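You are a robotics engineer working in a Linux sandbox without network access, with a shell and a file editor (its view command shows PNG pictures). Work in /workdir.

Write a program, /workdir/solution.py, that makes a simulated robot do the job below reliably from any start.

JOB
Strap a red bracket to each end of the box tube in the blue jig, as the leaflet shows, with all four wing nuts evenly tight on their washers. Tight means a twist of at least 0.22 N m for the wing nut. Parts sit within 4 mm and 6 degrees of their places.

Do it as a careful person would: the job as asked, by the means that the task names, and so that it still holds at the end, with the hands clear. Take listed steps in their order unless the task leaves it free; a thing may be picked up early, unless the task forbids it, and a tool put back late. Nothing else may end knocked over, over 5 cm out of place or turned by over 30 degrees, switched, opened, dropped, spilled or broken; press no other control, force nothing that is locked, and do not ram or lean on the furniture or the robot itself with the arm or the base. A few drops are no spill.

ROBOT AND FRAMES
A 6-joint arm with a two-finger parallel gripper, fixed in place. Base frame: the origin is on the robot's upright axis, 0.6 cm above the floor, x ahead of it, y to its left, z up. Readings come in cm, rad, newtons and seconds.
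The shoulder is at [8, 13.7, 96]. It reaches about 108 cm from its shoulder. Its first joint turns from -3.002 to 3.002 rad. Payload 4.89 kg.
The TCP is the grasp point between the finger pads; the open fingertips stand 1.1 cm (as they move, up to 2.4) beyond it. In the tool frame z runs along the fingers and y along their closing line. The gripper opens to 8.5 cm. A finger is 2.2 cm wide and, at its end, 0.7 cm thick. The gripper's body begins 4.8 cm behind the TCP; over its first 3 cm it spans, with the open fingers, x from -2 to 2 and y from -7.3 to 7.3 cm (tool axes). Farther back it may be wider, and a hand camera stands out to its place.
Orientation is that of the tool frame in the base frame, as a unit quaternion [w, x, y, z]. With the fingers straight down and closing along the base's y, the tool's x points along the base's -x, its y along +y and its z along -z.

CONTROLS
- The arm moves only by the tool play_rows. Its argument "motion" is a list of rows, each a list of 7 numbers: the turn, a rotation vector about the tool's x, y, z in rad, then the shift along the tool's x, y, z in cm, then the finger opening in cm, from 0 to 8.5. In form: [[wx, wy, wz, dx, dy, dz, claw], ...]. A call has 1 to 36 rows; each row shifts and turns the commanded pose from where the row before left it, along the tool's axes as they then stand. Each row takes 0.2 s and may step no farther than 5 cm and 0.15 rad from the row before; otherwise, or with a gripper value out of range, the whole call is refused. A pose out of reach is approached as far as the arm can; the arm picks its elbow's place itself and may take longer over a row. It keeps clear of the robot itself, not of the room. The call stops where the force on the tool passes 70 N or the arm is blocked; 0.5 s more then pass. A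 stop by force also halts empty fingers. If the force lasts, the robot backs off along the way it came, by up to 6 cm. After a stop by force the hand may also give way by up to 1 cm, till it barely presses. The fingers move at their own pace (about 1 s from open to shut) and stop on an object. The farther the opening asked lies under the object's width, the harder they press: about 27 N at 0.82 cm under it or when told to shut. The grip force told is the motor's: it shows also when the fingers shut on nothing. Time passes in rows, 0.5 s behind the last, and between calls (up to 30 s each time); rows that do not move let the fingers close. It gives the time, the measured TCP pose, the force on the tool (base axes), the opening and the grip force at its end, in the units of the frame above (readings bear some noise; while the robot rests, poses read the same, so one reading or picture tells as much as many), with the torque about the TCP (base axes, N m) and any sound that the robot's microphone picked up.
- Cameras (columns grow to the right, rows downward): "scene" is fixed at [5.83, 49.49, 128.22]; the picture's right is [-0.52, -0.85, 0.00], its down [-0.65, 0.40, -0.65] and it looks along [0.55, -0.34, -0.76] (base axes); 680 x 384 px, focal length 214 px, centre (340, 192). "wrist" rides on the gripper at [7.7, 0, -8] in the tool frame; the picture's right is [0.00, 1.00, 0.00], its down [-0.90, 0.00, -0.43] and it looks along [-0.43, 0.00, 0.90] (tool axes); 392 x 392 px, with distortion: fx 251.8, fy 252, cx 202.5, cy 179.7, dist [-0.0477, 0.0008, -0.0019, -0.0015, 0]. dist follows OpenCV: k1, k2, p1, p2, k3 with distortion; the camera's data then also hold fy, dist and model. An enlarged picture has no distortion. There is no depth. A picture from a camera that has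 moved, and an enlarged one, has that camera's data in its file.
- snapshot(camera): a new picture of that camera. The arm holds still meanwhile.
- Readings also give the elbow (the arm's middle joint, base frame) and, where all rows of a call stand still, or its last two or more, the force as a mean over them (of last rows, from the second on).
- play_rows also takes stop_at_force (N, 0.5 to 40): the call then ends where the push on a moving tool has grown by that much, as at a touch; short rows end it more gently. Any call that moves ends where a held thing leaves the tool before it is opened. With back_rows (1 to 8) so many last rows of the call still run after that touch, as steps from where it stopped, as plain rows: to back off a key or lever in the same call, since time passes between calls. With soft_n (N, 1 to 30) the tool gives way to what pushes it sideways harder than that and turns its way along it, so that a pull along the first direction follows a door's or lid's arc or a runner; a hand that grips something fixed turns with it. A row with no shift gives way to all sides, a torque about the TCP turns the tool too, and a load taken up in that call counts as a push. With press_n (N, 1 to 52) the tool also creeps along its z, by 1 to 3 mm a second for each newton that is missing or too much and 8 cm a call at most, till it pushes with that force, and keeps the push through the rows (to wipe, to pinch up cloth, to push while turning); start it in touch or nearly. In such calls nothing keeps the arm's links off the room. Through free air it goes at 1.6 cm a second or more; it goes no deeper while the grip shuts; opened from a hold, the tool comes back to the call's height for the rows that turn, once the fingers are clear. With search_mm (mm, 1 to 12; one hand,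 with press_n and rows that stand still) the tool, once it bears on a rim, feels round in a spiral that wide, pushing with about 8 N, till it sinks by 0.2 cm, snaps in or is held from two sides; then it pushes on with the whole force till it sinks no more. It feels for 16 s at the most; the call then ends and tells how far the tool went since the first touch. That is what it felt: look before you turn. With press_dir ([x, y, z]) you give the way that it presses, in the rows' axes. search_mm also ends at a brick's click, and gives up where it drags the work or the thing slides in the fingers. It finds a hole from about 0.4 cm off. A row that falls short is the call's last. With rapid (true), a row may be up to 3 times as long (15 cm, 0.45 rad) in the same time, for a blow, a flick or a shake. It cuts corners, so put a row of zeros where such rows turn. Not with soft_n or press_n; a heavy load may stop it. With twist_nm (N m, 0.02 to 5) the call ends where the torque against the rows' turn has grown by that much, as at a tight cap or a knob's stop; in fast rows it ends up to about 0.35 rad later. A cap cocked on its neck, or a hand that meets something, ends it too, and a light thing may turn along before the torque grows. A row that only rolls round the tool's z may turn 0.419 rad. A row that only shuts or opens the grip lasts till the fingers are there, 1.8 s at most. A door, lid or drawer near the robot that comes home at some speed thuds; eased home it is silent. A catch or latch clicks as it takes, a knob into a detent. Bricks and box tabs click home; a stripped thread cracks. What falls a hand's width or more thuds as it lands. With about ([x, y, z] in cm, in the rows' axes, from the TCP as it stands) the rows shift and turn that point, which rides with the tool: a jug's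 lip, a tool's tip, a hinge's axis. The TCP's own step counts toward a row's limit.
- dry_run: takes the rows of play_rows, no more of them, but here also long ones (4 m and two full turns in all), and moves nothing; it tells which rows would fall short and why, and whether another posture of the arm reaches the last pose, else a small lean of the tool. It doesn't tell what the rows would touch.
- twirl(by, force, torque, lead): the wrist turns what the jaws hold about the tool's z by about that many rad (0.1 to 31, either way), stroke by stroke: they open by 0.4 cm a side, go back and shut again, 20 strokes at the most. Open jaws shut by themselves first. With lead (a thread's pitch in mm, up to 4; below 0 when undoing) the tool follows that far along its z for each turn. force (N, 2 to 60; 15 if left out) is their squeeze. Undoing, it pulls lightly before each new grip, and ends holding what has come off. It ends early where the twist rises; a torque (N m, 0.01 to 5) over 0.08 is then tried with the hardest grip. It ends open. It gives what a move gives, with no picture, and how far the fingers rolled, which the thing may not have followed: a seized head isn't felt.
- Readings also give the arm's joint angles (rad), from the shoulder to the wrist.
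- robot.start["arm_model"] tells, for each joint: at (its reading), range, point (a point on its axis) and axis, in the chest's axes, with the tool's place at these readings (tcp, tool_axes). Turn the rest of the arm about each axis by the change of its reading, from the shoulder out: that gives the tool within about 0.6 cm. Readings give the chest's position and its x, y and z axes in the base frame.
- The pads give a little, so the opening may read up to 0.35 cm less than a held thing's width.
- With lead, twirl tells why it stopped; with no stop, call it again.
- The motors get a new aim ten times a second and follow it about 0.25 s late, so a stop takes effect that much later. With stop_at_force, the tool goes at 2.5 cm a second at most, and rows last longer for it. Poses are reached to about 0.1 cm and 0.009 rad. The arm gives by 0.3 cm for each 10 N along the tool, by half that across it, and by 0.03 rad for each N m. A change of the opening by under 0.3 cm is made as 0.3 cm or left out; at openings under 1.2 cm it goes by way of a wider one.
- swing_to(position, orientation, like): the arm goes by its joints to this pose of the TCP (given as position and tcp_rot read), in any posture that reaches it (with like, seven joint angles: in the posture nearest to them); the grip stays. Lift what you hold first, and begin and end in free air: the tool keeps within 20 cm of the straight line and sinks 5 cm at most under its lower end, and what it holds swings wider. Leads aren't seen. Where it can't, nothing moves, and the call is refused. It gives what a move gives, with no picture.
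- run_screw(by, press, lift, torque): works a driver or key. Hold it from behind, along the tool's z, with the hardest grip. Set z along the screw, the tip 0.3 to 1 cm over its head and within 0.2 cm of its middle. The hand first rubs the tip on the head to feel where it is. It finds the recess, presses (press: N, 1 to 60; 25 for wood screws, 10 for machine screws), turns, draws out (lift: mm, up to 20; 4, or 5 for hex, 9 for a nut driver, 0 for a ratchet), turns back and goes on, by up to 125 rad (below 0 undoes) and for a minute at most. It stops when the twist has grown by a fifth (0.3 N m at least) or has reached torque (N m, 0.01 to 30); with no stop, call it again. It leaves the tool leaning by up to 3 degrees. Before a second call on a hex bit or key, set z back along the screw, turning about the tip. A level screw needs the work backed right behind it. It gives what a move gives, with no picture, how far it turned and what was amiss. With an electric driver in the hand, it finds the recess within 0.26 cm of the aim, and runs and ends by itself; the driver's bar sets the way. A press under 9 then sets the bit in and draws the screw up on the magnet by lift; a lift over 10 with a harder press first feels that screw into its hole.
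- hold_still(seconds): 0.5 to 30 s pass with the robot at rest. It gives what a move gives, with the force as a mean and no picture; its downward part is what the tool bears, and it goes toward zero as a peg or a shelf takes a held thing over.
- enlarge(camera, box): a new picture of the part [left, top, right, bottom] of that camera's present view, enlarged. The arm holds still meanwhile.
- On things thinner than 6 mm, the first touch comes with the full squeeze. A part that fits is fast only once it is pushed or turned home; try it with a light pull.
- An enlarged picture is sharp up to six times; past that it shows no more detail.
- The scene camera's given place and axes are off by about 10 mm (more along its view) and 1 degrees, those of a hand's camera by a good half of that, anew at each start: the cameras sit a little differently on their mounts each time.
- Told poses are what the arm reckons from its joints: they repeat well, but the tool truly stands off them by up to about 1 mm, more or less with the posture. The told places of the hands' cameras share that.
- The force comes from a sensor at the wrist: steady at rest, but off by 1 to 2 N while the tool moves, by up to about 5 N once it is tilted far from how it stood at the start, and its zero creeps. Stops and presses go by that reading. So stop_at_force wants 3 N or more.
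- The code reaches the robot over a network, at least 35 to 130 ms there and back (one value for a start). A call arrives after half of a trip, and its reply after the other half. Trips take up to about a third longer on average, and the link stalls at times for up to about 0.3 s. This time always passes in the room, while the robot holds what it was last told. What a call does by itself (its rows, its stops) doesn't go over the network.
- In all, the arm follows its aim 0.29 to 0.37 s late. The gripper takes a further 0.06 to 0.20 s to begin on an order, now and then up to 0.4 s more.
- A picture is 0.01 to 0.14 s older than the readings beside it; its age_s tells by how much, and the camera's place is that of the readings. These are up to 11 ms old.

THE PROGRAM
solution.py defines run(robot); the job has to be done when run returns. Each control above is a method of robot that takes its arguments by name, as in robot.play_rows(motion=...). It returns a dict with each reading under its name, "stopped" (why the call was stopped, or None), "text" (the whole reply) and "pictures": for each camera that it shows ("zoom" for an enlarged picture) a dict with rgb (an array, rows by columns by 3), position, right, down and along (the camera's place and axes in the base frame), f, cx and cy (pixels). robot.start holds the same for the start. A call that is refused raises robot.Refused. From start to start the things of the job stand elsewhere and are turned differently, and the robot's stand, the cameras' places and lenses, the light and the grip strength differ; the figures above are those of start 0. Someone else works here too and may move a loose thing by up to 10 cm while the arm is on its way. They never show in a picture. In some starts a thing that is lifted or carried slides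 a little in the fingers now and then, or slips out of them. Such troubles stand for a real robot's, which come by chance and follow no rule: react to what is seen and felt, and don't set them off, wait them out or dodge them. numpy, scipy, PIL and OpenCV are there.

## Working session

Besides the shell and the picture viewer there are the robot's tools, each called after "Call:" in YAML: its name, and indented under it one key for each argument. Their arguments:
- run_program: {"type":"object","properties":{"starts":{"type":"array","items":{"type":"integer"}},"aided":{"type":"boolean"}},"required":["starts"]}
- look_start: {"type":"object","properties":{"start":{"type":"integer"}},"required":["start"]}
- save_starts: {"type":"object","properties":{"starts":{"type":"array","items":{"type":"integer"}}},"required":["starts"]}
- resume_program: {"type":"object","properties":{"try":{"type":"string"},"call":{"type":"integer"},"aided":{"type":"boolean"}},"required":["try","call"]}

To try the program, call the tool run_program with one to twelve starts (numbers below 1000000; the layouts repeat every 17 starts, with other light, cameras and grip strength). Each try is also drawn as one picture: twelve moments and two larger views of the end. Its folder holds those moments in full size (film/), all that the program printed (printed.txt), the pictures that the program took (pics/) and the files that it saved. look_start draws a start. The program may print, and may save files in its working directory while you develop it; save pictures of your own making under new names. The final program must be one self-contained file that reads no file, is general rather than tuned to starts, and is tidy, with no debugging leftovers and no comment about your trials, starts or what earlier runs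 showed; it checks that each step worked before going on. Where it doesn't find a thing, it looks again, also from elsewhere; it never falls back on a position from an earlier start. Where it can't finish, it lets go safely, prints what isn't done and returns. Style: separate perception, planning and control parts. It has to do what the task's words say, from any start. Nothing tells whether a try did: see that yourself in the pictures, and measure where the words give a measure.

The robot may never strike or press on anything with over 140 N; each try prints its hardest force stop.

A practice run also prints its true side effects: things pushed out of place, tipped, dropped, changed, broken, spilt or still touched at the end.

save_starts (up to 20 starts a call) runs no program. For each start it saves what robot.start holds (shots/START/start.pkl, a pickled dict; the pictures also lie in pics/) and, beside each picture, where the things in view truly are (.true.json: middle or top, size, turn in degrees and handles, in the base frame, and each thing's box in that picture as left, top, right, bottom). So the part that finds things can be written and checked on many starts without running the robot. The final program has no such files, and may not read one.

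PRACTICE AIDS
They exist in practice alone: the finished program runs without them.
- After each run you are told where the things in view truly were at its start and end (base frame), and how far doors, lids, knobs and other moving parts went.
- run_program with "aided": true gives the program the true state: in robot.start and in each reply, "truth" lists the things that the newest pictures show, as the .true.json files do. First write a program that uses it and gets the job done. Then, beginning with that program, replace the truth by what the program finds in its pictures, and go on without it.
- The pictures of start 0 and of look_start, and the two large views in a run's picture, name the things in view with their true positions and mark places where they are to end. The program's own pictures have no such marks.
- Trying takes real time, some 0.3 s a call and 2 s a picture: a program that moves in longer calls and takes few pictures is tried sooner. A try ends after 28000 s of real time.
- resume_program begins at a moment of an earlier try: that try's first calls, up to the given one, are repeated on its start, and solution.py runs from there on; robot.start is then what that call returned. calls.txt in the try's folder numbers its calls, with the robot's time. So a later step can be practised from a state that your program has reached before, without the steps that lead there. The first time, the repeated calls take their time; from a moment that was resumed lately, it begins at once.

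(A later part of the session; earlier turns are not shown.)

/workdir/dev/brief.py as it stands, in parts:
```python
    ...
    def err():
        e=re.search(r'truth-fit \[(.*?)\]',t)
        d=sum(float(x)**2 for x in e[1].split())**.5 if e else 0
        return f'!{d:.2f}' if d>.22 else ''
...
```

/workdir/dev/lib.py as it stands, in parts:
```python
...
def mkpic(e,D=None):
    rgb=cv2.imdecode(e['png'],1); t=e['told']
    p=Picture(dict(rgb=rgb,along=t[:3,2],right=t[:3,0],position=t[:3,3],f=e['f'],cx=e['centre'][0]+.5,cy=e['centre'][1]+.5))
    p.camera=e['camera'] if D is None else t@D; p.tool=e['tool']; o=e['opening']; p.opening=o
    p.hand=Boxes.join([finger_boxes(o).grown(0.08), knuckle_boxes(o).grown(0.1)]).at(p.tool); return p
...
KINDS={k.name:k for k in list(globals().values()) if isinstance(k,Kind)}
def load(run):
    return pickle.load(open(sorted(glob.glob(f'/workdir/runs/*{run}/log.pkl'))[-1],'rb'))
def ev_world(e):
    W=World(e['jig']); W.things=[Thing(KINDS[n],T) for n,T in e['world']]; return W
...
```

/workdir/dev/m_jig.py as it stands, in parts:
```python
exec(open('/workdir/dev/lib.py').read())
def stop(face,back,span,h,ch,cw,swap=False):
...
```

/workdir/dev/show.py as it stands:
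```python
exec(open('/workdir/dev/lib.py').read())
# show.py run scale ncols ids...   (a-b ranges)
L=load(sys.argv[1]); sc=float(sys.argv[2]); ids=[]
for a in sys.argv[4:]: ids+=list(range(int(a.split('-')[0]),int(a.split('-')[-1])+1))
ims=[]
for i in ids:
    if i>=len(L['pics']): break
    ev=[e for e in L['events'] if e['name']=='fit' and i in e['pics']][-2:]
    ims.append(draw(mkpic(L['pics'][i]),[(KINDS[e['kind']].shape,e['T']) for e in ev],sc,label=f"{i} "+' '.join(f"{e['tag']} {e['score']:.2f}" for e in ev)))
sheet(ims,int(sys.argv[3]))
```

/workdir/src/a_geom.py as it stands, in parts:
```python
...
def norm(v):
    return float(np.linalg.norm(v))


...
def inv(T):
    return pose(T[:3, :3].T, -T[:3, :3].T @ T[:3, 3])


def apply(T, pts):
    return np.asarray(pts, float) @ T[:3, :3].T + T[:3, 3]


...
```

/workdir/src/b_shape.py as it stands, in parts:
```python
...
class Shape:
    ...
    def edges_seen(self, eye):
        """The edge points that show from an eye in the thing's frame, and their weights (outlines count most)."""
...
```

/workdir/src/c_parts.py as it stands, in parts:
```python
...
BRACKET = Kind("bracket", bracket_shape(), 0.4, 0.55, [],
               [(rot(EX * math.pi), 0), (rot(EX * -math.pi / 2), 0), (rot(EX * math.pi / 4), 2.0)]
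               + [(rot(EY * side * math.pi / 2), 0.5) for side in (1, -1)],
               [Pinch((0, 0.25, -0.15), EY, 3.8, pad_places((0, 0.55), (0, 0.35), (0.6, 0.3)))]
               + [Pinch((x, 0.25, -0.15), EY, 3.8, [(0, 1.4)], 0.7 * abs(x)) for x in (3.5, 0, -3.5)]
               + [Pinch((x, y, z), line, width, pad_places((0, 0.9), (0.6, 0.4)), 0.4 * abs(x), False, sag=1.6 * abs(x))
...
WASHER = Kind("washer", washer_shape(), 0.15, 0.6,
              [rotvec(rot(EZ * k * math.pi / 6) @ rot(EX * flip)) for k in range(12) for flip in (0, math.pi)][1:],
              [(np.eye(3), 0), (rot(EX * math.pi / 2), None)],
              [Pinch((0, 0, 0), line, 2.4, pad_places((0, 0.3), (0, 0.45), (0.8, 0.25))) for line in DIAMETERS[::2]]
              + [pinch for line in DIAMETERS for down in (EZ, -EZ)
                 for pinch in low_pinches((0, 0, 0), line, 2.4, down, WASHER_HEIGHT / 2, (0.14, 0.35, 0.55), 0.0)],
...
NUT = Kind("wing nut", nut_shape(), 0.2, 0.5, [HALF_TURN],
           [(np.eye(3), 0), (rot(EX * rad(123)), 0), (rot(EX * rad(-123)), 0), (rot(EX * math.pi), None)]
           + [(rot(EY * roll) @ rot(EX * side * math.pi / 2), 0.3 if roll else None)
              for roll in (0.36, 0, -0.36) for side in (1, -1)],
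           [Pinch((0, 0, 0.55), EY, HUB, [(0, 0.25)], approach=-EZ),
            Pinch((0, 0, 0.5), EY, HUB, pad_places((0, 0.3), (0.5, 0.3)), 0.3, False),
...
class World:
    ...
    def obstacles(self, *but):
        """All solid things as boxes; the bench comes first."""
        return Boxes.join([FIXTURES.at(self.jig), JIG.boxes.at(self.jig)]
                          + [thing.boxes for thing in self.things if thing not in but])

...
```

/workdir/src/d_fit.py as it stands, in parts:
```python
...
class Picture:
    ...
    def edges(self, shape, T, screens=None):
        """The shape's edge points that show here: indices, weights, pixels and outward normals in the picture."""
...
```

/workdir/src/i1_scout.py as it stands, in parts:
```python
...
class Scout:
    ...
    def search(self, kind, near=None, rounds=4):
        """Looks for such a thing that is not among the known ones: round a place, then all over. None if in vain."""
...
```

```bash
cd /workdir; python dev/brief.py 042_start8 | cut -c1-330 | tail -22; echo; python dev/brief.py 042_start10 | cut -c1-330 | tail -16
```

```text
35@363 2300s: washer.85 LRnut nut.61/0 [(0,0,1.69,0.6)] l.66 g1.68 h.64 CHECK injected drop of wing nut [-9.  4. 12.] SETBACK injected drop nut.73/11 nut.73/11
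36@377 2376s: washer.82 washer.83 LRnut strap.59/0 [(11,0,3.8,0.3)] l.74 g3.76
37@387 2429s: washer.84 LRnut strap.57/0 nut.67/0 [(0,0,1.69,0.6)] l.73 g1.68 h.75 h.78 H-0.04 sunk0.110
38@399 2492s: washer.84 LFnut nut.66/0 [(0,0,1.69,0.6)] l.68 g1.68 h.75 h.76 H-0.02 sunk0.130
39@408 2548s: washer.83 RRnut strap.46/0 nut.61/0 [(10,10,1.69,1.4)] l.67 g1.68
40@418 2619s: washer.82 RRnut nut.61/0 [(0,0,1.69,0.6)] l.67 g1.68 h.69 h.78 H-0.03 sunk0.120
41@427 2690s: washer.80 RFnut [(20,56,3.8,1.9)] l.64 g3.76 CHECK injected drop of wing nut [21. 14. 13.] SETBACK injected drop nut.12!1.30/50 nut.65/90
42@440 2785s: washer.82 RFnut [(12,75,3.76,4.3)] l.63 g3.71 heard: thud, thud heard: thud CHECK injected drop of wing nut [  1. -15.  15.] SETBACK injected drop nut.04!16.38/34 nut.52!8.29/116 nut.24!11.70/100 nut.34!7.81/121 nut.53!3.66/98
43@462 2955s: washer.86 RFnut rough hop wing nut 1.935 [ 0.  0. -1.] l.08 SETBACK the wing nut has been moved
44@466 3008s: nut.75/0 washer.82 RFnut nut.31!7.55/0 nut.61!2.20/128 nut.49!8.21/75 SETBACK there is no way to get hold of the wing nut
45@484 3158s: nut.73/0 washer.80 RFnut nut.37!4.18/69 nut.29!8.57/116 nut.47!3.34/91 nut.30!6.09/93 nut.68!8.91/78 nut.66!12.64/110 rough hop wing nut 1.771 [ 0.62   0.173 -0.765] l.08 SETBACK the wing nut has been moved
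46@512 3362s: washer.84 RFnut strap.51/0 nut.68!11.68/64 nut.29!14.50/114 nut.08!9.50/79 nut.42!2.93/71 nut.40!7.55/107 nut.13!22.74/75 nut.17!8.44/95 nut.12!13.45/19 nut.16!25.45/137 SETBACK a wing nut is not where it was
47@554 3667s: washer.86 RFnut nut.25!7.39/120 nut.21!7.28/157 nut.09!13.20/10 nut.22!9.40/112 nut.12!22.97/89 nut.54!17.85/104 rough hop wing nut 3.041 [ 0.243  0.045 -0.969] l.10 SETBACK the wing nut has been moved
48@612 4005s: washer.81 RFnut nut.28!16.69/107 nut.12!12.04/28 nut.44!7.58/64 nut.23!20.83/67 nut.24!25.86/67 nut.39!2.58/77 nut.39!7.61/90 nut.23!4.00/88 nut.33!4.61/72 nut.10!13.43/15 nut.21!8.86/99 SETBACK a wing nut is not where it was
49@657 4352s: washer.84 RFnut nut.44!2.90/71 nut.25!8.89/78 nut.21!7.20/160 nut.11!13.62/7 nut.15!25.89/139 nut.13!20.71/21 nut.54!17.81/105 rough hop wing nut 3.041 [ 0.243  0.045 -0.969] l.11 SETBACK the wing nut has been moved
50@717 4714s: washer.82 RFnut nut.20!17.53/30 nut.32!7.62/90 nut.87!1.29/125 rough hop wing nut 3.075 [ 0.  0. -1.] l.18 SETBACK the wing nut has been moved
51@733 4811s: nut.75/0 washer.83 RFnut nut.66!7.14/88 nut.45!7.96/89 nut.20!10.16/90 nut.39!3.91/85 nut.55!5.58/79 rough hop wing nut 1.856 [ 0.313 -0.419 -0.853] l.12 SETBACK the wing nut has been moved
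52@758 4988s: washer.80 RFnut nut.34!3.06/107 nut.46!3.09/70 nut.35!9.12/111 nut.26!4.09/72 nut.52!7.36/115 nut.72!10.78/115 SETBACK there is no way to get hold of the wing nut
53@782 5214s: washer.83 RFnut nut.50!8.67/30 nut.57!12.97/105 SETBACK there is no way to get hold of the wing nut
54@791 5279s: washer.84 RFnut nut.44!10.94/67 nut.36!11.33/65 nut.70!6.97/98 nut.31!10.45/170 nut.09!9.30/122 nut.13!20.45/15 nut.18!7.92/180 nut.44!6.95/41 nut.11!7.44/43 nut.20!9.10/76 nut.00!13.65/0 nut.23!23.80/86 SETBACK a wing nut is not where it was
55@840 5656s: washer.82 RFnut nut.10!13.56/13 nut.61!3.29/68 nut.32!7.84/83 nut.23!7.22/122 nut.14!25.59/134 nut.17!8.44/83 nut.13!20.62/25 nut.33!17.84/109
56@902 6012s: Traceback (most recent call last): real 7743.890 cpu 2907.439

42@428 2907s: washer.62 LRnut SETBACK there is no way to get hold of the wing nut
43@431 2942s: washer.62 LRnut nut.58!16.54/134 nut.36!17.38/78 nut.17!9.25/78 nut.20!8.74/25 nut.17!1.42/138 nut.23!12.03/118 nut.23!7.28/90 nut.16!12.87/12 nut.13!14.88/38 SETBACK a wing nut is not where it was
44@472 3246s: washer.62 LRnut peg board.84!0.71 [(30,46,3.8,1.9)] l.74 g3.75
45@479 3302s: washer.61 LRnut nut.64/0 [(0,0,1.69,0.5)] l.58 g1.68 h.67 h.77 H-0.01 sunk0.130
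46@488 3358s: washer.83 LFnut [(1,1,2.0,1.9),(6,65,3.76,3.3)] l.76 g2.01
47@492 3409s: washer.80 LFnut nut.63/90 [(6,65,3.76,3.3)] l.63 g3.72
48@499 3462s: washer.82 LFnut nut.64/0 [(0,0,1.69,0.5)] l.62 g1.68 h.78 heard: thud CHECK injected drop of wing nut [-6. -6. 16.] SETBACK injected drop nut.49!9.12/100 nut.38!10.96/17 nut.57/123
49@519 3608s: washer.81 LFnut strap.45/0 [(43,54,3.8,3.0)] l.62 g3.75
50@526 3673s: washer.83 LFnut nut.62/0 [(0,0,1.69,0.6)] l.68 g1.68 h.81 heard: thud CHECK injected drop of wing nut [ -8. -15.  12.] SETBACK injected drop nut.60/0
51@537 3736s: washer.82 LFnut [(0,0,1.69,0.6)] l.58 g1.68 h.72 h.78 H-0.04 sunk0.090
52@543 3789s: washer.81 RRnut strap.52/0 nut.67/29 [(8,30,1.69,2.3)] l.65 g1.68
53@561 3909s: washer.83 RRnut nut.63/0 [(0,0,1.69,0.6)] l.70 g1.68 h.82 h.73 H-0.05 sunk0.100
54@570 3969s: washer.85 RFnut nut.21!9.06/105 nut.13!12.37/147 nut.20!9.02/74 nut.00!14.14/0 nut.38!7.80/24 nut.79!1.29/79 rough hop wing nut 1.916 [ 0.  0. -1.] l.28 SETBACK the wing nut has been moved
55@600 4177s: nut.74/0 washer.85 RFnut nut.84!5.63/75 nut.35!7.60/75 nut.34!9.79/12 nut.42!9.02/76 nut.58!2.90/94 nut.35!6.54/80 nut.25!7.13/92 nut.25!9.19/108 nut.18!17.28/130 nut.23!6.61/108 nut.22!8.74/109 nut.19!14.68/9 nut.13!12.53/144 nut.16!13.60/7 SETBACK a wing nut is not where it was
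56@659 4615s: washer.83 RFnut nut.21!8.35/95 nut.23!9.15/88 nut.12!14.60/4 nut.22!16.50/114 nut.42!7.44/43 nut.41!6.86/126 nut.28!9.94/100 nut.28!8.03/11 nut.20!19.90/77 nut.28!15.47/90 nut.20!9.15/80 nut.33!8.40/64 nut.31!10.91/93 nut.24!6.47/86 nut.22!9.19/119 nut.50!2.73/74 nut.35!7.48/151 nut.16!17.09/0
57@756 5276s: Traceback (most recent call last): real 6936.257 cpu 2333.571
```

```bash
cd /workdir && grep -n "" runs/042_start14/log.txt | sed -n '/state 17 /,/Traceback/p' | grep -v "at rest\|recognise" | cut -c1-330 | head -60; for s in 0 2 5 6 8 10 12; do python dev/brief.py 042_start$s | grep "5\.37" | cut -c1-260; done
```

```text
272:[222|651] state 17 t 1374.000 real 2185 cpu 509
273:[222|651] ===== right bracket 1374.000
274:[222|651] rough hop bracket 4.808 [ 0.378  0.095 -0.921]
275:[223|653] last look bracket 0.84 at [-35.92   9.67  -0.59] tilt 45.0 moved [ 0.03 -0.03 -0.  ] [ 0. -0. -0.] | truth-fit [-0.05  0.03 -0.03] tilt 135
276:[223|657] touch floor True -0.026 height 0.294
277:[223|662]    >> play_rows stopped in row 2: the held thing left the tool; the commanded pose is now the measured one
278:[223|663] gripped 0.000 of 4.808 62.200 F [-2.6 -2.7 36.1] off [ 1.092  0.127 -2.524]
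279:[223|664] SETBACK the fingers did not get the bracket
280:[223|665] state 18 t 1400.000 real 2199 cpu 511
281:[223|665] ===== right bracket 1400.000
282:[223|667] SETBACK a move was cut short (None)
283:[223|668] state 19 t 1405.700 real 2201 cpu 511
284:[223|668] ===== right bracket 1405.700
286:[226|674] examine bracket 0.86 at [-36.37   9.99  -0.59] tilt 45.0 moved [-0.42  0.29 -0.  ] [-0.  0. -0.] | truth-fit [-0.03 -0.02 -0.03] tilt 135
287:[226|674] rough hop bracket 5.088 [ 0.24   0.061 -0.969]
288:[227|676] last look bracket 0.84 at [-36.35   9.97  -0.59] tilt 45.0 moved [ 0.01 -0.02  0.  ] [-0.  0. -0.] | truth-fit [-0.05  0.   -0.03] tilt 135
289:[227|680] touch floor True 0.005 height 0.402
290:[227|686] gripped 0.840 of 5.088 35.200 F [-2.7 -2.5 38. ] off [ 0.743  0.078 -2.308]
291:[227|688]    >> play_rows stopped in row 4: the held thing left the tool; the commanded pose is now the measured one
292:[227|688] SETBACK the bracket is caught on something
294:[230|698] examine bracket 0.85 at [-36.44  10.13  -0.59] tilt 45.0 moved [-0.29  0.3  -0.02] [0.1 0.3 0.3] | truth-fit [-0.03 -0.09 -0.03] tilt 135
296:[233|704] examine batten board 0.50 at [-26.06   5.92  -0.2 ] tilt 0.0 moved [-0.01 -0.02 -0.  ] [ 0. -0.  0.] | truth-fit [ 0.02 -0.05  2.09] tilt 0
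297:[233|704] state 20 t 1462.700 real 2245 cpu 517
298:[233|704] ===== right bracket 1462.700
299:[233|704] rough hop bracket 5.088 [ 0.24   0.061 -0.969]
300:[234|706] last look bracket 0.83 at [-36.43  10.11  -0.59] tilt 45.0 moved [ 0.02 -0.02  0.  ] [-0.  0.  0.] | truth-fit [-0.05 -0.07 -0.03] tilt 135
301:[234|710] touch floor True 0.015 height 0.402
302:[234|715]    >> play_rows stopped in row 2: the held thing left the tool; the commanded pose is now the measured one
303:[234|716] gripped 0.000 of 5.088 62.900 F [-3.  -2.4 41.4] off [ 0.938  0.067 -2.735]
304:[234|717] SETBACK the fingers did not get the bracket
305:[234|718] state 21 t 1489.800 real 2263 cpu 518
306:[234|718] ===== right bracket 1489.800
307:[234|720] SETBACK a move was cut short (None)
308:[234|721] state 22 t 1496.800 real 2267 cpu 518
309:[234|721] ===== right bracket 1496.800
311:[237|727] examine bracket 0.82 at [-36.64  10.62  -0.59] tilt 45.0 moved [-0.19  0.49 -0.  ] [ 0.  -0.   0.1] | truth-fit [-0.01 -0.02 -0.03] tilt 135
312:[237|727] plan bracket 2 checked; [(8, 46, 5.37, 3.8)]
313:[238|729] last look bracket 0.81 at [-36.65  10.61  -0.59] tilt 45.0 moved [-0.01 -0.01  0.  ] [ 0.  -0.  -0.1] | truth-fit [ 0.   -0.02 -0.03] tilt 135
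314:[238|733] touch floor True 0.014 height 0.304
315:[238|739] gripped 5.360 of 5.370 71.500 F [-1.1 -1.2  3.2] off [-0.004  0.01  -0.086]
316:[239|742] in hand bracket 0.85 at [-36.69  10.56   3.32] tilt 44.0 moved [ 0.03  0.01 -0.03] [ 1.  -0.1  0.2] | truth-fit [0.04 0.01 0.03] tilt 135
317:[239|742] weight -4.900 72.000
318:[239|743]    >> play_rows stopped in row 28: the held thing left the tool; the commanded pose is now the measured one
319:[239|743] SETBACK a move was cut short (stopped in row 28: the held thing left the tool; the commanded pose is now the measured one)
320:[239|746]    >> play_rows out of reach, approached as far as the arm can: row 1 (row 1: joint 3 at its end (1 is at the shoulder); short by 0.8 cm and 0.0 rad)
321:[239|747] Traceback (most recent call last):
```

```bash
cd /workdir && cat src/e1_detect.py; python dev/brief.py 042_start5 | cut -c1-330 | sed -n '17,30p'
```

```text
def log_colour(rgb):
    return np.log(np.asarray(rgb, np.float32) + 12)


def square(centre, radius, count=5):
    ticks = np.linspace(-radius, radius, count)
    return centre + np.array([(x, y, 0) for x in ticks for y in ticks])


def tint_match(picture, kind, world):
    """How well each pixel has the colour of a kind of thing, from 0 to 1; the green bench is the standard."""
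    if kind not in picture.tints:
        tints = log_colour(picture.rgb) @ np.array([[1 / 3, 1, 0], [1 / 3, -1, 1], [1 / 3, 0, -1]], np.float32)
        tints = cv2.GaussianBlur(tints, (0, 0), 1.0)
        pixels = np.stack(np.meshgrid(*map(np.arange, picture.size)), -1)[::6, ::6]
        bare = world.on_bench(picture.on_level(pixels, world.bench))
        bare &= ~picture.covered(Boxes.join([picture.hand, world.obstacles()[1:]]))[::6, ::6]
        bench = tints[::6, ::6][bare | (bare.sum() < 30)]
        bench = np.median(bench[bench[:, 1] <= np.percentile(bench[:, 1], 70)], axis=0)
        mean, spread = np.array(kind.tint, np.float32)
        picture.tints[kind] = (255 * np.exp(-(((tints - bench - mean) / spread) ** 2).sum(2) / 2)).astype(np.uint8)
    return picture.tints[kind].astype(np.float32) / 255


def level_field(picture, spots, kind, world, but):
    """On a level grid, a picture's edge directions (doubled angles) and the kind's colour; and where it sees.

    The edges of known things are damped. spots is a grid twice as fine as the result.
    """
    uv = picture.project(spots)
    tensor = picture.slopes(0.4 * kind.cell * picture.pixels_per_cm(spots.mean((0, 1))))
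    solid = world.obstacles(*but)
    open_view = 1 - picture.covered(Boxes.join([picture.hand, solid[solid.tops() > spots[0, 0, 2] + 1]])).astype(np.float32)
    seen = sample(open_view, uv) * picture.holds(uv)
    picture.trace(open_view, world.drawn(*but), 0.2, 3)
    power = tensor[..., 0] + tensor[..., 2]
    distinct = sample(open_view * power / (power + FAINT_EDGE ** 2), uv) * seen
    xx, xy, yy = np.moveaxis(sample(tensor, uv), -1, 0)
    along_y, along_x = np.gradient(uv, axis=(0, 1))
    du, dv = np.moveaxis(along_x + 1j * along_y, -1, 0)
    doubled = xx * du * du + 2 * xy * du * dv + yy * dv * dv
    doubled *= distinct / (xx * abs(du) ** 2 + 2 * xy * (du * dv.conj()).real + yy * abs(dv) ** 2 + 1e-12)
    tint = seen * (sample(tint_match(picture, kind, world), uv) - 0.4 if kind.tint else 0)
    field = cv2.GaussianBlur(np.stack([doubled.real, doubled.imag, tint, seen], -1).astype(np.float32), (0, 0), 0.8)
    field = cv2.resize(field, None, fx=0.5, fy=0.5, interpolation=cv2.INTER_AREA)
    return field[..., :3].copy(), field[..., 3].copy()


def level_template(kind, T, eye, z, half):
    """How a thing's edges and silhouette fall on such a grid around its middle, seen from the eye; and their weights."""
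    shape, size = kind.shape, 2 * half + 1

    def cells(points):
        rays = apply(T, points) - eye
        return ((eye + rays * (z - eye[2]) / rays[..., 2:]) - apply(T, shape.middle))[..., :2] / kind.cell + half

    index, weight = shape.edges_seen(apply(inv(T), eye))
    spots = cells(shape.points[index])
    tx, ty = unit(cells(shape.points[index] + 0.01 * shape.tangents[index]) - spots).T
    col, row = np.clip(spots.round().astype(int), 0, size - 1).T
    template = np.zeros((size, size, 4), np.float32)
    marks = np.column_stack([ty * ty - tx * tx, -2 * tx * ty, np.zeros_like(tx), np.ones_like(tx)])
    np.add.at(template, (row, col), marks * weight[:, None] / max(weight.sum(), 1))
    if kind.tint:
        body = np.zeros((size, size), np.float32)
        for piece in shape.pieces:
            cv2.fillConvexPoly(body, cv2.convexHull((16 * cells(piece)).astype(np.int32)), 1.0, shift=4)
        ring = cv2.dilate(body, np.ones((5, 5))) - body
        template[..., 2] = body / max(body.sum(), 1) - ring / max(ring.sum(), 1)
    return template[..., :3].copy(), template[..., 3].copy()


def sweep(pictures, kind, rotations, centre, radius, world, but=(), most=4):
    """Tries a kind of thing in these rotations all over a level square; gives the best (score, pose) pairs."""
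    shape, cell, floor = kind.shape, kind.cell, centre[2]
    poses = [shape.resting(R, centre, floor) for R in rotations]
    z = float(np.median([apply(T, shape.middle)[2] for T in poses]))
    half, wide = int(1.3 * shape.radius / cell), math.ceil(radius / cell)
    ticks = (np.arange(4 * (half + wide) + 2) - 0.5) * cell / 2 - (half + wide) * cell
    X, Y = np.meshgrid(centre[0] + ticks, centre[1] + ticks)
    match, seen = np.zeros((2, len(poses), 2 * wide + 1, 2 * wide + 1), np.float32)
    fields = [level_field(picture, np.stack([X, Y, np.full_like(X, z)], -1), kind, world, but) for picture in pictures]
    signs = [field[..., 2] > 0.2 if kind.tint else np.hypot(field[..., 0], field[..., 1]) > 0.3 for field, _ in fields]
    if max((sign[half // 2:-half // 2, half // 2:-half // 2].sum() for sign in signs), default=0) < half:
        return []
    for picture, (field, view) in zip(pictures, fields):
        for k, T in enumerate(poses):
            template, weights = level_template(kind, T, picture.eye, z, half)
            match[k] += cv2.matchTemplate(field, template, cv2.TM_CCORR)
            seen[k] += cv2.matchTemplate(view, weights, cv2.TM_CCORR)
    scores, found = match / (np.maximum(seen, 0.7) + 0.2), []
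    for _ in range(most):
        k, row, col = np.unravel_index(scores.argmax(), scores.shape)
        found.append((float(scores[k, row, col]), shifted(poses[k], np.array([col - wide, row - wide, 0]) * cell)))
        alike = np.einsum("aij,bij->ab", rotations, (poses[k] @ kind.twins)[:, :3, :3]).max(1) > 2.85
        scores[alike | (wide > 20), max(0, row - 4):row + 5, max(0, col - 4):col + 5] = -1
    return found


15@153 940s: Lbracket strap.65/0 bracket.83 [(0,0,3.8,1.0)] l.92 g3.81 h.87 CHECK injected drop of bracket [-11.  -0.  12.] SETBACK injected drop bracket.16!15.05 bracket.72 batten board.64!2.11 bracket.22!2.73 bracket.71
16@182 1154s: tube.68 Lbracket strap.64/0 rough hop bracket 6.009 [-0.001  0.247 -0.969] l.83 heard: thud, thud g0.28
17@189 1198s: Lbracket bracket.12!13.56 bracket.35!21.02 bracket.24!20.61 SETBACK a bracket is not where it was
18@209 1374s: Lbracket [(40,50,0.3,1.8),(50,40,3.8,2.4)] l.04 SETBACK the bracket has been moved
19@210 1382s: Lbracket bracket.27!27.28 SETBACK a bracket is not where it was
20@224 1473s: Lbracket bracket.68 bracket.63 [(40,50,0.3,1.8),(50,40,3.8,2.4)] l.82 g0.28 CHECK injected drop of bracket [-40. -12.  11.] SETBACK injected drop
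21@239 1576s: Lbracket bracket.68 bracket.70 [(40,50,0.3,1.8),(50,40,3.8,2.4)] l.84 g0.28 SETBACK no clear way for the bracket
22@246 1638s: Lbracket bracket.73 [(40,50,0.3,1.8),(40,50,3.8,2.4)] g0.28 SETBACK no clear way for the bracket
23@249 1685s: Lbracket bracket.62 [(40,50,0.3,3.3),(50,40,3.8,2.4)] g0.28 SETBACK no clear way for the bracket
24@252 1735s: Lbracket bracket.71 rough hop bracket 3.966 [-0.24   0.059 -0.969] g0.00 SETBACK the fingers did not get the bracket
25@255 1762s: Lbracket bracket.24!2.03 bracket.66 [(40,50,0.3,1.8),(50,40,3.8,2.4)] l.81 g0.28
26@264 1850s: Lbracket bracket.12!4.86 bracket.67 batten board.05!9.10 batten board.51!2.11 [(40,50,0.3,1.8),(50,40,3.8,2.3)] l.73 g0.28
27@283 1991s: Lbracket bracket.69 [(50,40,3.8,2.3)] l.81 g3.81 h.74 h.71 H0.02 h.70 bracket.78
28@293 2046s: Rbracket strap.64/0 bracket.42!3.56 bracket.39!3.57 bracket.43!3.28 bracket.43!3.65 [(40,50,0.3,2.0),(40,50,3.8,2.5)] l.16 SETBACK the bracket has been moved
```

```bash
cd /workdir && python dev/show.py 042_start5 0.6 5 179 180 181 189 246 && cp v/a.png v/b.png && python dev/show.py 042_start12 0.6 5 134 135 136 141 149 && python -c "
import cv2,numpy as np
a,b=cv2.imread('v/b.png'),cv2.imread('v/a.png'); w=min(a.shape[1],b.shape[1]); cv2.imwrite('v/a.png',np.vstack([a[:,:w],b[:,:w]]))"; grep -n "" runs/042_start5/log.txt | sed -n '/state 21 /,/state 22 /p;/state 25 /,/state 27 /p' | grep -v "at rest\|recognise" | cut -c1-230
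```

```text
279:[239|718] state 21 t 1575.500 real 2928 cpu 885
280:[239|718] ===== left bracket 1575.500
283:[242|725] examine bracket 0.68 at [-51.65 -19.92   1.1 ] tilt 180.0 moved [-1.35 -0.24  0.84] [-0.1  0.   0.3] | truth-fit [-0.    0.01  0.01] tilt 90
285:[245|731] examine bracket 0.70 at [-51.66 -19.92   1.1 ] tilt 180.0 moved [-0. -0. -0.] [-0.   0.   0.1] | truth-fit [0.   0.01 0.01] tilt 90
286:[245|731] plan bracket 22 checked; [(40, 50, 0.3, 1.8), (50, 40, 3.8, 2.4)]
287:[246|733] last look bracket 0.84 at [-51.6  -19.89   1.1 ] tilt 180.0 moved [ 0.05  0.02 -0.  ] [ 0.   0.  -0.1] | truth-fit [-0.05 -0.01  0.01] tilt 90
288:[246|736] gripped 0.280 of 0.300 58.800 F [-0.9  1.9  0.7] off [-0.009 -0.016  0.054]
289:[246|738] SETBACK no clear way for the bracket
290:[246|745] state 22 t 1637.800 real 2984 cpu 899
311:[255|799] state 25 t 1762.100 real 3075 cpu 916
312:[255|799] ===== left bracket 1762.100
316:[258|806] examine bracket 0.24 at [-50.22 -16.42   1.1 ] tilt 90.0 moved [1.37 3.41 0.  ] [ -40.8  117.8 -124.6] | truth-fit [1.86 0.81 0.01] tilt 90
317:[260|810] candidate bracket 1.428 [-48.4 -15.6   1.1]
319:[263|816] examine bracket 0.66 at [-48.33 -15.69   1.1 ] tilt 180.0 moved [ 0.02 -0.04  0.02] [-0.7 -0.   0.1] | truth-fit [-0.04  0.08  0.01] tilt 90
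320:[263|816] plan bracket 22 checked; [(40, 50, 0.3, 1.8), (50, 40, 3.8, 2.4)]
321:[264|818] last look bracket 0.81 at [-48.34 -15.67   1.1 ] tilt 180.0 moved [-0.01  0.01  0.  ] [ 0. -0.  0.] | truth-fit [-0.03  0.07  0.01] tilt 90
322:[264|821] gripped 0.280 of 0.300 58.300 F [-0.3  2.4  1.1] off [0.042 0.002 0.019]
323:[264|828] state 26 t 1849.800 real 3257 cpu 982
324:[264|828] ===== left bracket 1849.800
327:[267|835] examine bracket 0.12 at [-34.17 -11.17   0.11] tilt 40.1 moved [ 4.36 -1.05 -8.14] [  92.6  -83.  -114.2] | truth-fit [ 3.67 -3.03  1.  ] tilt 0
328:[270|841] candidate bracket 1.464 [-30.4 -14.3   0.9]
330:[273|847] examine bracket 0.67 at [-30.42 -14.25   1.1 ] tilt 90.0 moved [-0.07  0.01  0.17] [-0.1  0.1  0. ] | truth-fit [-0.07  0.05  0.01] tilt 0
333:[276|853] examine batten board 0.05 at [-20.52  -2.4   -0.2 ] tilt 0.0 moved [ 1.02 -0.22 -0.  ] [-0.  -0.  -2.9] | truth-fit [-8.82 -0.75  2.11] tilt 0
334:[279|859] candidate batten board 1.548 [-29.3  -3.3  -0.2]
336:[282|865] examine batten board 0.51 at [-29.28  -3.23  -0.2 ] tilt 0.0 moved [-0.01  0.02 -0.  ] [ 0. -0.  0.] | truth-fit [-0.07  0.08  2.11] tilt 0
337:[282|865] plan bracket 9 checked; [(40, 50, 0.3, 1.8), (50, 40, 3.8, 2.3)]
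338:[283|867] last look bracket 0.73 at [-30.47 -14.24   1.1 ] tilt 90.0 moved [-0.05  0.01 -0.  ] [-0. -0. -0.] | truth-fit [-0.02  0.04  0.01] tilt 0
339:[283|870] gripped 0.280 of 0.300 59.000 F [1.3 2.8 0.3] off [-0.047  0.015 -0.03 ]
340:[283|877] state 27 t 1991.300 real 3507 cpu 1073
```

View /workdir/v/a.png

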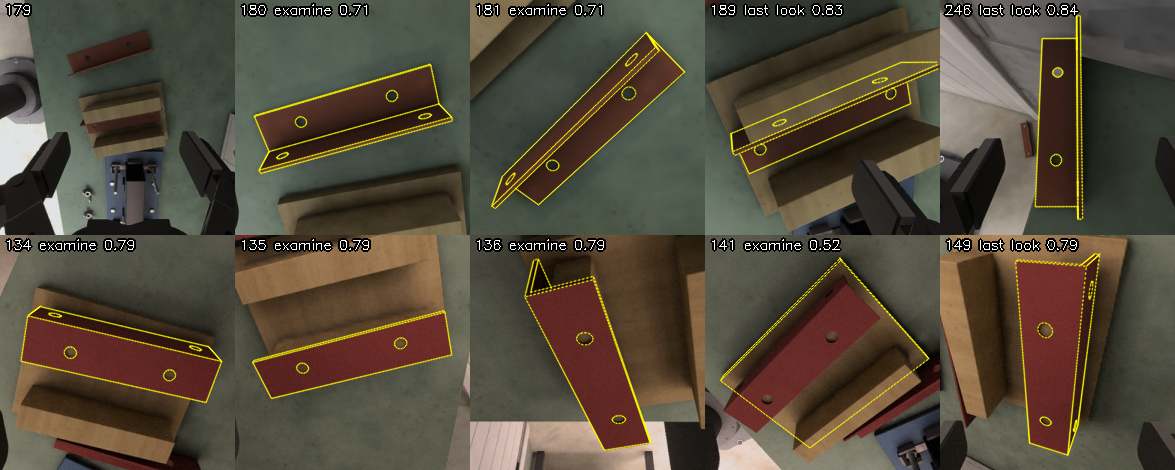

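```bash
cd /workdir && cat > dev/t_a.py <<'E'
exec(open('/workdir/dev/lib.py').read())
import re
for run in ('042_start8','042_start10','042_start5','042_start0','042_start2','041_start89'):
    L=load(run); txt=[l for l in open(f'/workdir/runs/{run}/log.txt') if re.search(r'\] (examine|in hand|last look) ',l)]
    ev=[e for e in L['events'] if e['name']=='fit']; out={}
    for e,l in zip(ev,txt):
        k=KINDS[e['kind']]
        if e['tag']!='examine' or k not in (NUT,WASHER,BRACKET) or e['score']<0.75*k.sure: continue
        W=ev_world(e); sc=W.obstacles()[1:]; P=[mkpic(L['pics'][i]) for i in e['pics']]
        seen=sum(p.edges(k.shape,e['T'],sc)[1].sum() for p in P); al=sum(k.shape.edges_seen(apply(inv(e['T']),p.eye))[1].sum() for p in P)
        m=re.search(r'truth-fit \[(.*?)\]',l); d=norm([float(x) for x in m[1].split()]) if m else 0
        out.setdefault((k.name,d>1),[]).append((round(float(seen/al),2),round(e['score'],2),len(P)))
    for key,v in out.items(): print(run,key,sorted(v)[:6] if not key[1] else sorted(v,key=lambda x:-x[1])[:22])
E
python dev/t_a.py
```

```text
042_start8 ('bracket', False) [(0.9, 0.73, 3), (0.92, 0.76, 3), (0.92, 0.77, 3), (0.94, 0.72, 3), (0.94, 0.72, 3), (0.95, 0.78, 3)]
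042_start8 ('washer', False) [(0.67, 0.83, 3), (0.91, 0.83, 3), (1.0, 0.8, 3), (1.0, 0.8, 3), (1.0, 0.8, 3), (1.0, 0.8, 3)]
042_start8 ('wing nut', False) [(0.9, 0.75, 3), (0.99, 0.73, 3), (0.99, 0.73, 3), (1.0, 0.6, 3), (1.0, 0.61, 3), (1.0, 0.61, 3)]
042_start8 ('washer', True) [(0.1, 0.62, 3), (0.21, 0.48, 3)]
042_start8 ('wing nut', True) [(0.03, 0.87, 3), (0.05, 0.72, 3), (0.15, 0.7, 3), (0.1, 0.68, 3), (0.18, 0.68, 3), (0.15, 0.66, 3), (0.07, 0.66, 3), (0.14, 0.61, 3), (0.18, 0.61, 3), (0.07, 0.57, 3), (0.24, 0.55, 3), (0.13, 0.54, 3), (0.12, 0.54, 3), (0.15, 0.53, 3), (0.12, 0.52, 3), (0.16, 0.52, 3), (0.12, 0.5, 3), (0.13, 0.49, 3), (0.25, 0.47, 3), (0.21, 0.46, 3), (0.13, 0.45, 3), (0.13, 0.44, 3)]
042_start10 ('bracket', False) [(0.83, 0.69, 3), (0.91, 0.69, 3), (0.91, 0.7, 3), (0.92, 0.68, 3), (0.92, 0.72, 3), (0.93, 0.72, 3)]
042_start10 ('washer', False) [(0.82, 0.81, 3), (0.94, 0.79, 3), (0.95, 0.66, 3), (0.95, 0.67, 3), (0.96, 0.8, 3), (0.96, 0.81, 3)]
042_start10 ('wing nut', False) [(0.87, 0.74, 3), (0.98, 0.58, 3), (0.99, 0.65, 3), (1.0, 0.57, 3), (1.0, 0.58, 3), (1.0, 0.59, 3)]
042_start10 ('wing nut', True) [(0.12, 0.84, 3), (0.03, 0.79, 3), (0.04, 0.69, 3), (0.14, 0.6, 3), (0.17, 0.58, 3), (0.3, 0.58, 3), (0.25, 0.52, 3), (0.24, 0.5, 3), (0.27, 0.49, 3), (0.07, 0.47, 3), (0.22, 0.42, 3), (0.07, 0.42, 3), (0.33, 0.41, 3), (0.15, 0.38, 3), (0.12, 0.38, 3)]
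042_start5 ('bracket', False) [(0.55, 0.8, 3), (0.59, 0.8, 3), (0.6, 0.8, 3), (0.62, 0.8, 3), (0.64, 0.8, 3), (0.64, 0.84, 3)]
042_start5 ('washer', False) [(1.0, 0.83, 3), (1.0, 0.83, 3), (1.0, 0.84, 3), (1.0, 0.85, 3)]
042_start5 ('wing nut', False) [(0.94, 0.67, 3), (0.95, 0.71, 3), (0.99, 0.72, 3), (1.0, 0.64, 3), (1.0, 0.66, 3), (1.0, 0.66, 3)]
042_start5 ('bracket', True) [(0.76, 0.47, 3), (0.98, 0.47, 3), (0.74, 0.46, 3), (0.81, 0.45, 3), (0.98, 0.45, 3), (0.95, 0.45, 3), (0.97, 0.44, 3), (0.97, 0.44, 3), (0.74, 0.44, 3), (0.98, 0.44, 3), (0.81, 0.44, 3), (0.94, 0.44, 3), (0.74, 0.44, 3), (0.94, 0.44, 3), (0.95, 0.44, 3), (0.75, 0.43, 3), (0.98, 0.43, 3), (0.98, 0.43, 3), (0.98, 0.43, 3), (0.74, 0.43, 3), (0.94, 0.43, 3), (0.72, 0.43, 3)]
042_start0 ('bracket', False) [(0.85, 0.72, 3), (0.86, 0.66, 3), (0.92, 0.69, 3), (0.95, 0.69, 3), (0.95, 0.72, 3), (1.0, 0.74, 3)]
042_start0 ('washer', False) [(0.52, 0.76, 3), (0.94, 0.79, 3), (1.0, 0.7, 3), (1.0, 0.77, 3), (1.0, 0.77, 3), (1.0, 0.78, 3)]
042_start0 ('wing nut', False) [(0.76, 0.68, 3), (0.96, 0.65, 3), (0.98, 0.64, 3), (1.0, 0.6, 3), (1.0, 0.61, 3), (1.0, 0.62, 3)]
042_start2 ('bracket', False) [(0.63, 0.76, 3), (0.77, 0.79, 3), (0.85, 0.79, 3), (0.86, 0.79, 3), (0.87, 0.7, 3), (0.9, 0.57, 3)]
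042_start2 ('washer', False) [(0.7, 0.85, 3), (1.0, 0.78, 3), (1.0, 0.82, 3), (1.0, 0.82, 3), (1.0, 0.82, 3), (1.0, 0.82, 3)]
042_start2 ('wing nut', False) [(0.93, 0.71, 3), (0.97, 0.66, 3), (1.0, 0.63, 3), (1.0, 0.63, 3), (1.0, 0.64, 3), (1.0, 0.65, 3)]
042_start2 ('wing nut', True) [(0.06, 0.48, 3), (0.28, 0.47, 3)]
041_start89 ('bracket', False) [(0.86, 0.76, 3), (0.87, 0.75, 3), (0.95, 0.72, 3), (0.95, 0.82, 3), (1.0, 0.77, 3), (1.0, 0.77, 3)]
041_start89 ('washer', False) [(1.0, 0.83, 3), (1.0, 0.84, 3), (1.0, 0.84, 3), (1.0, 0.84, 3), (1.0, 0.84, 3), (1.0, 0.84, 3)]
041_start89 ('wing nut', False) [(0.71, 0.69, 2), (0.78, 0.71, 2), (0.83, 0.67, 3), (0.97, 0.66, 3), (0.99, 0.67, 3), (1.0, 0.64, 3)]
```

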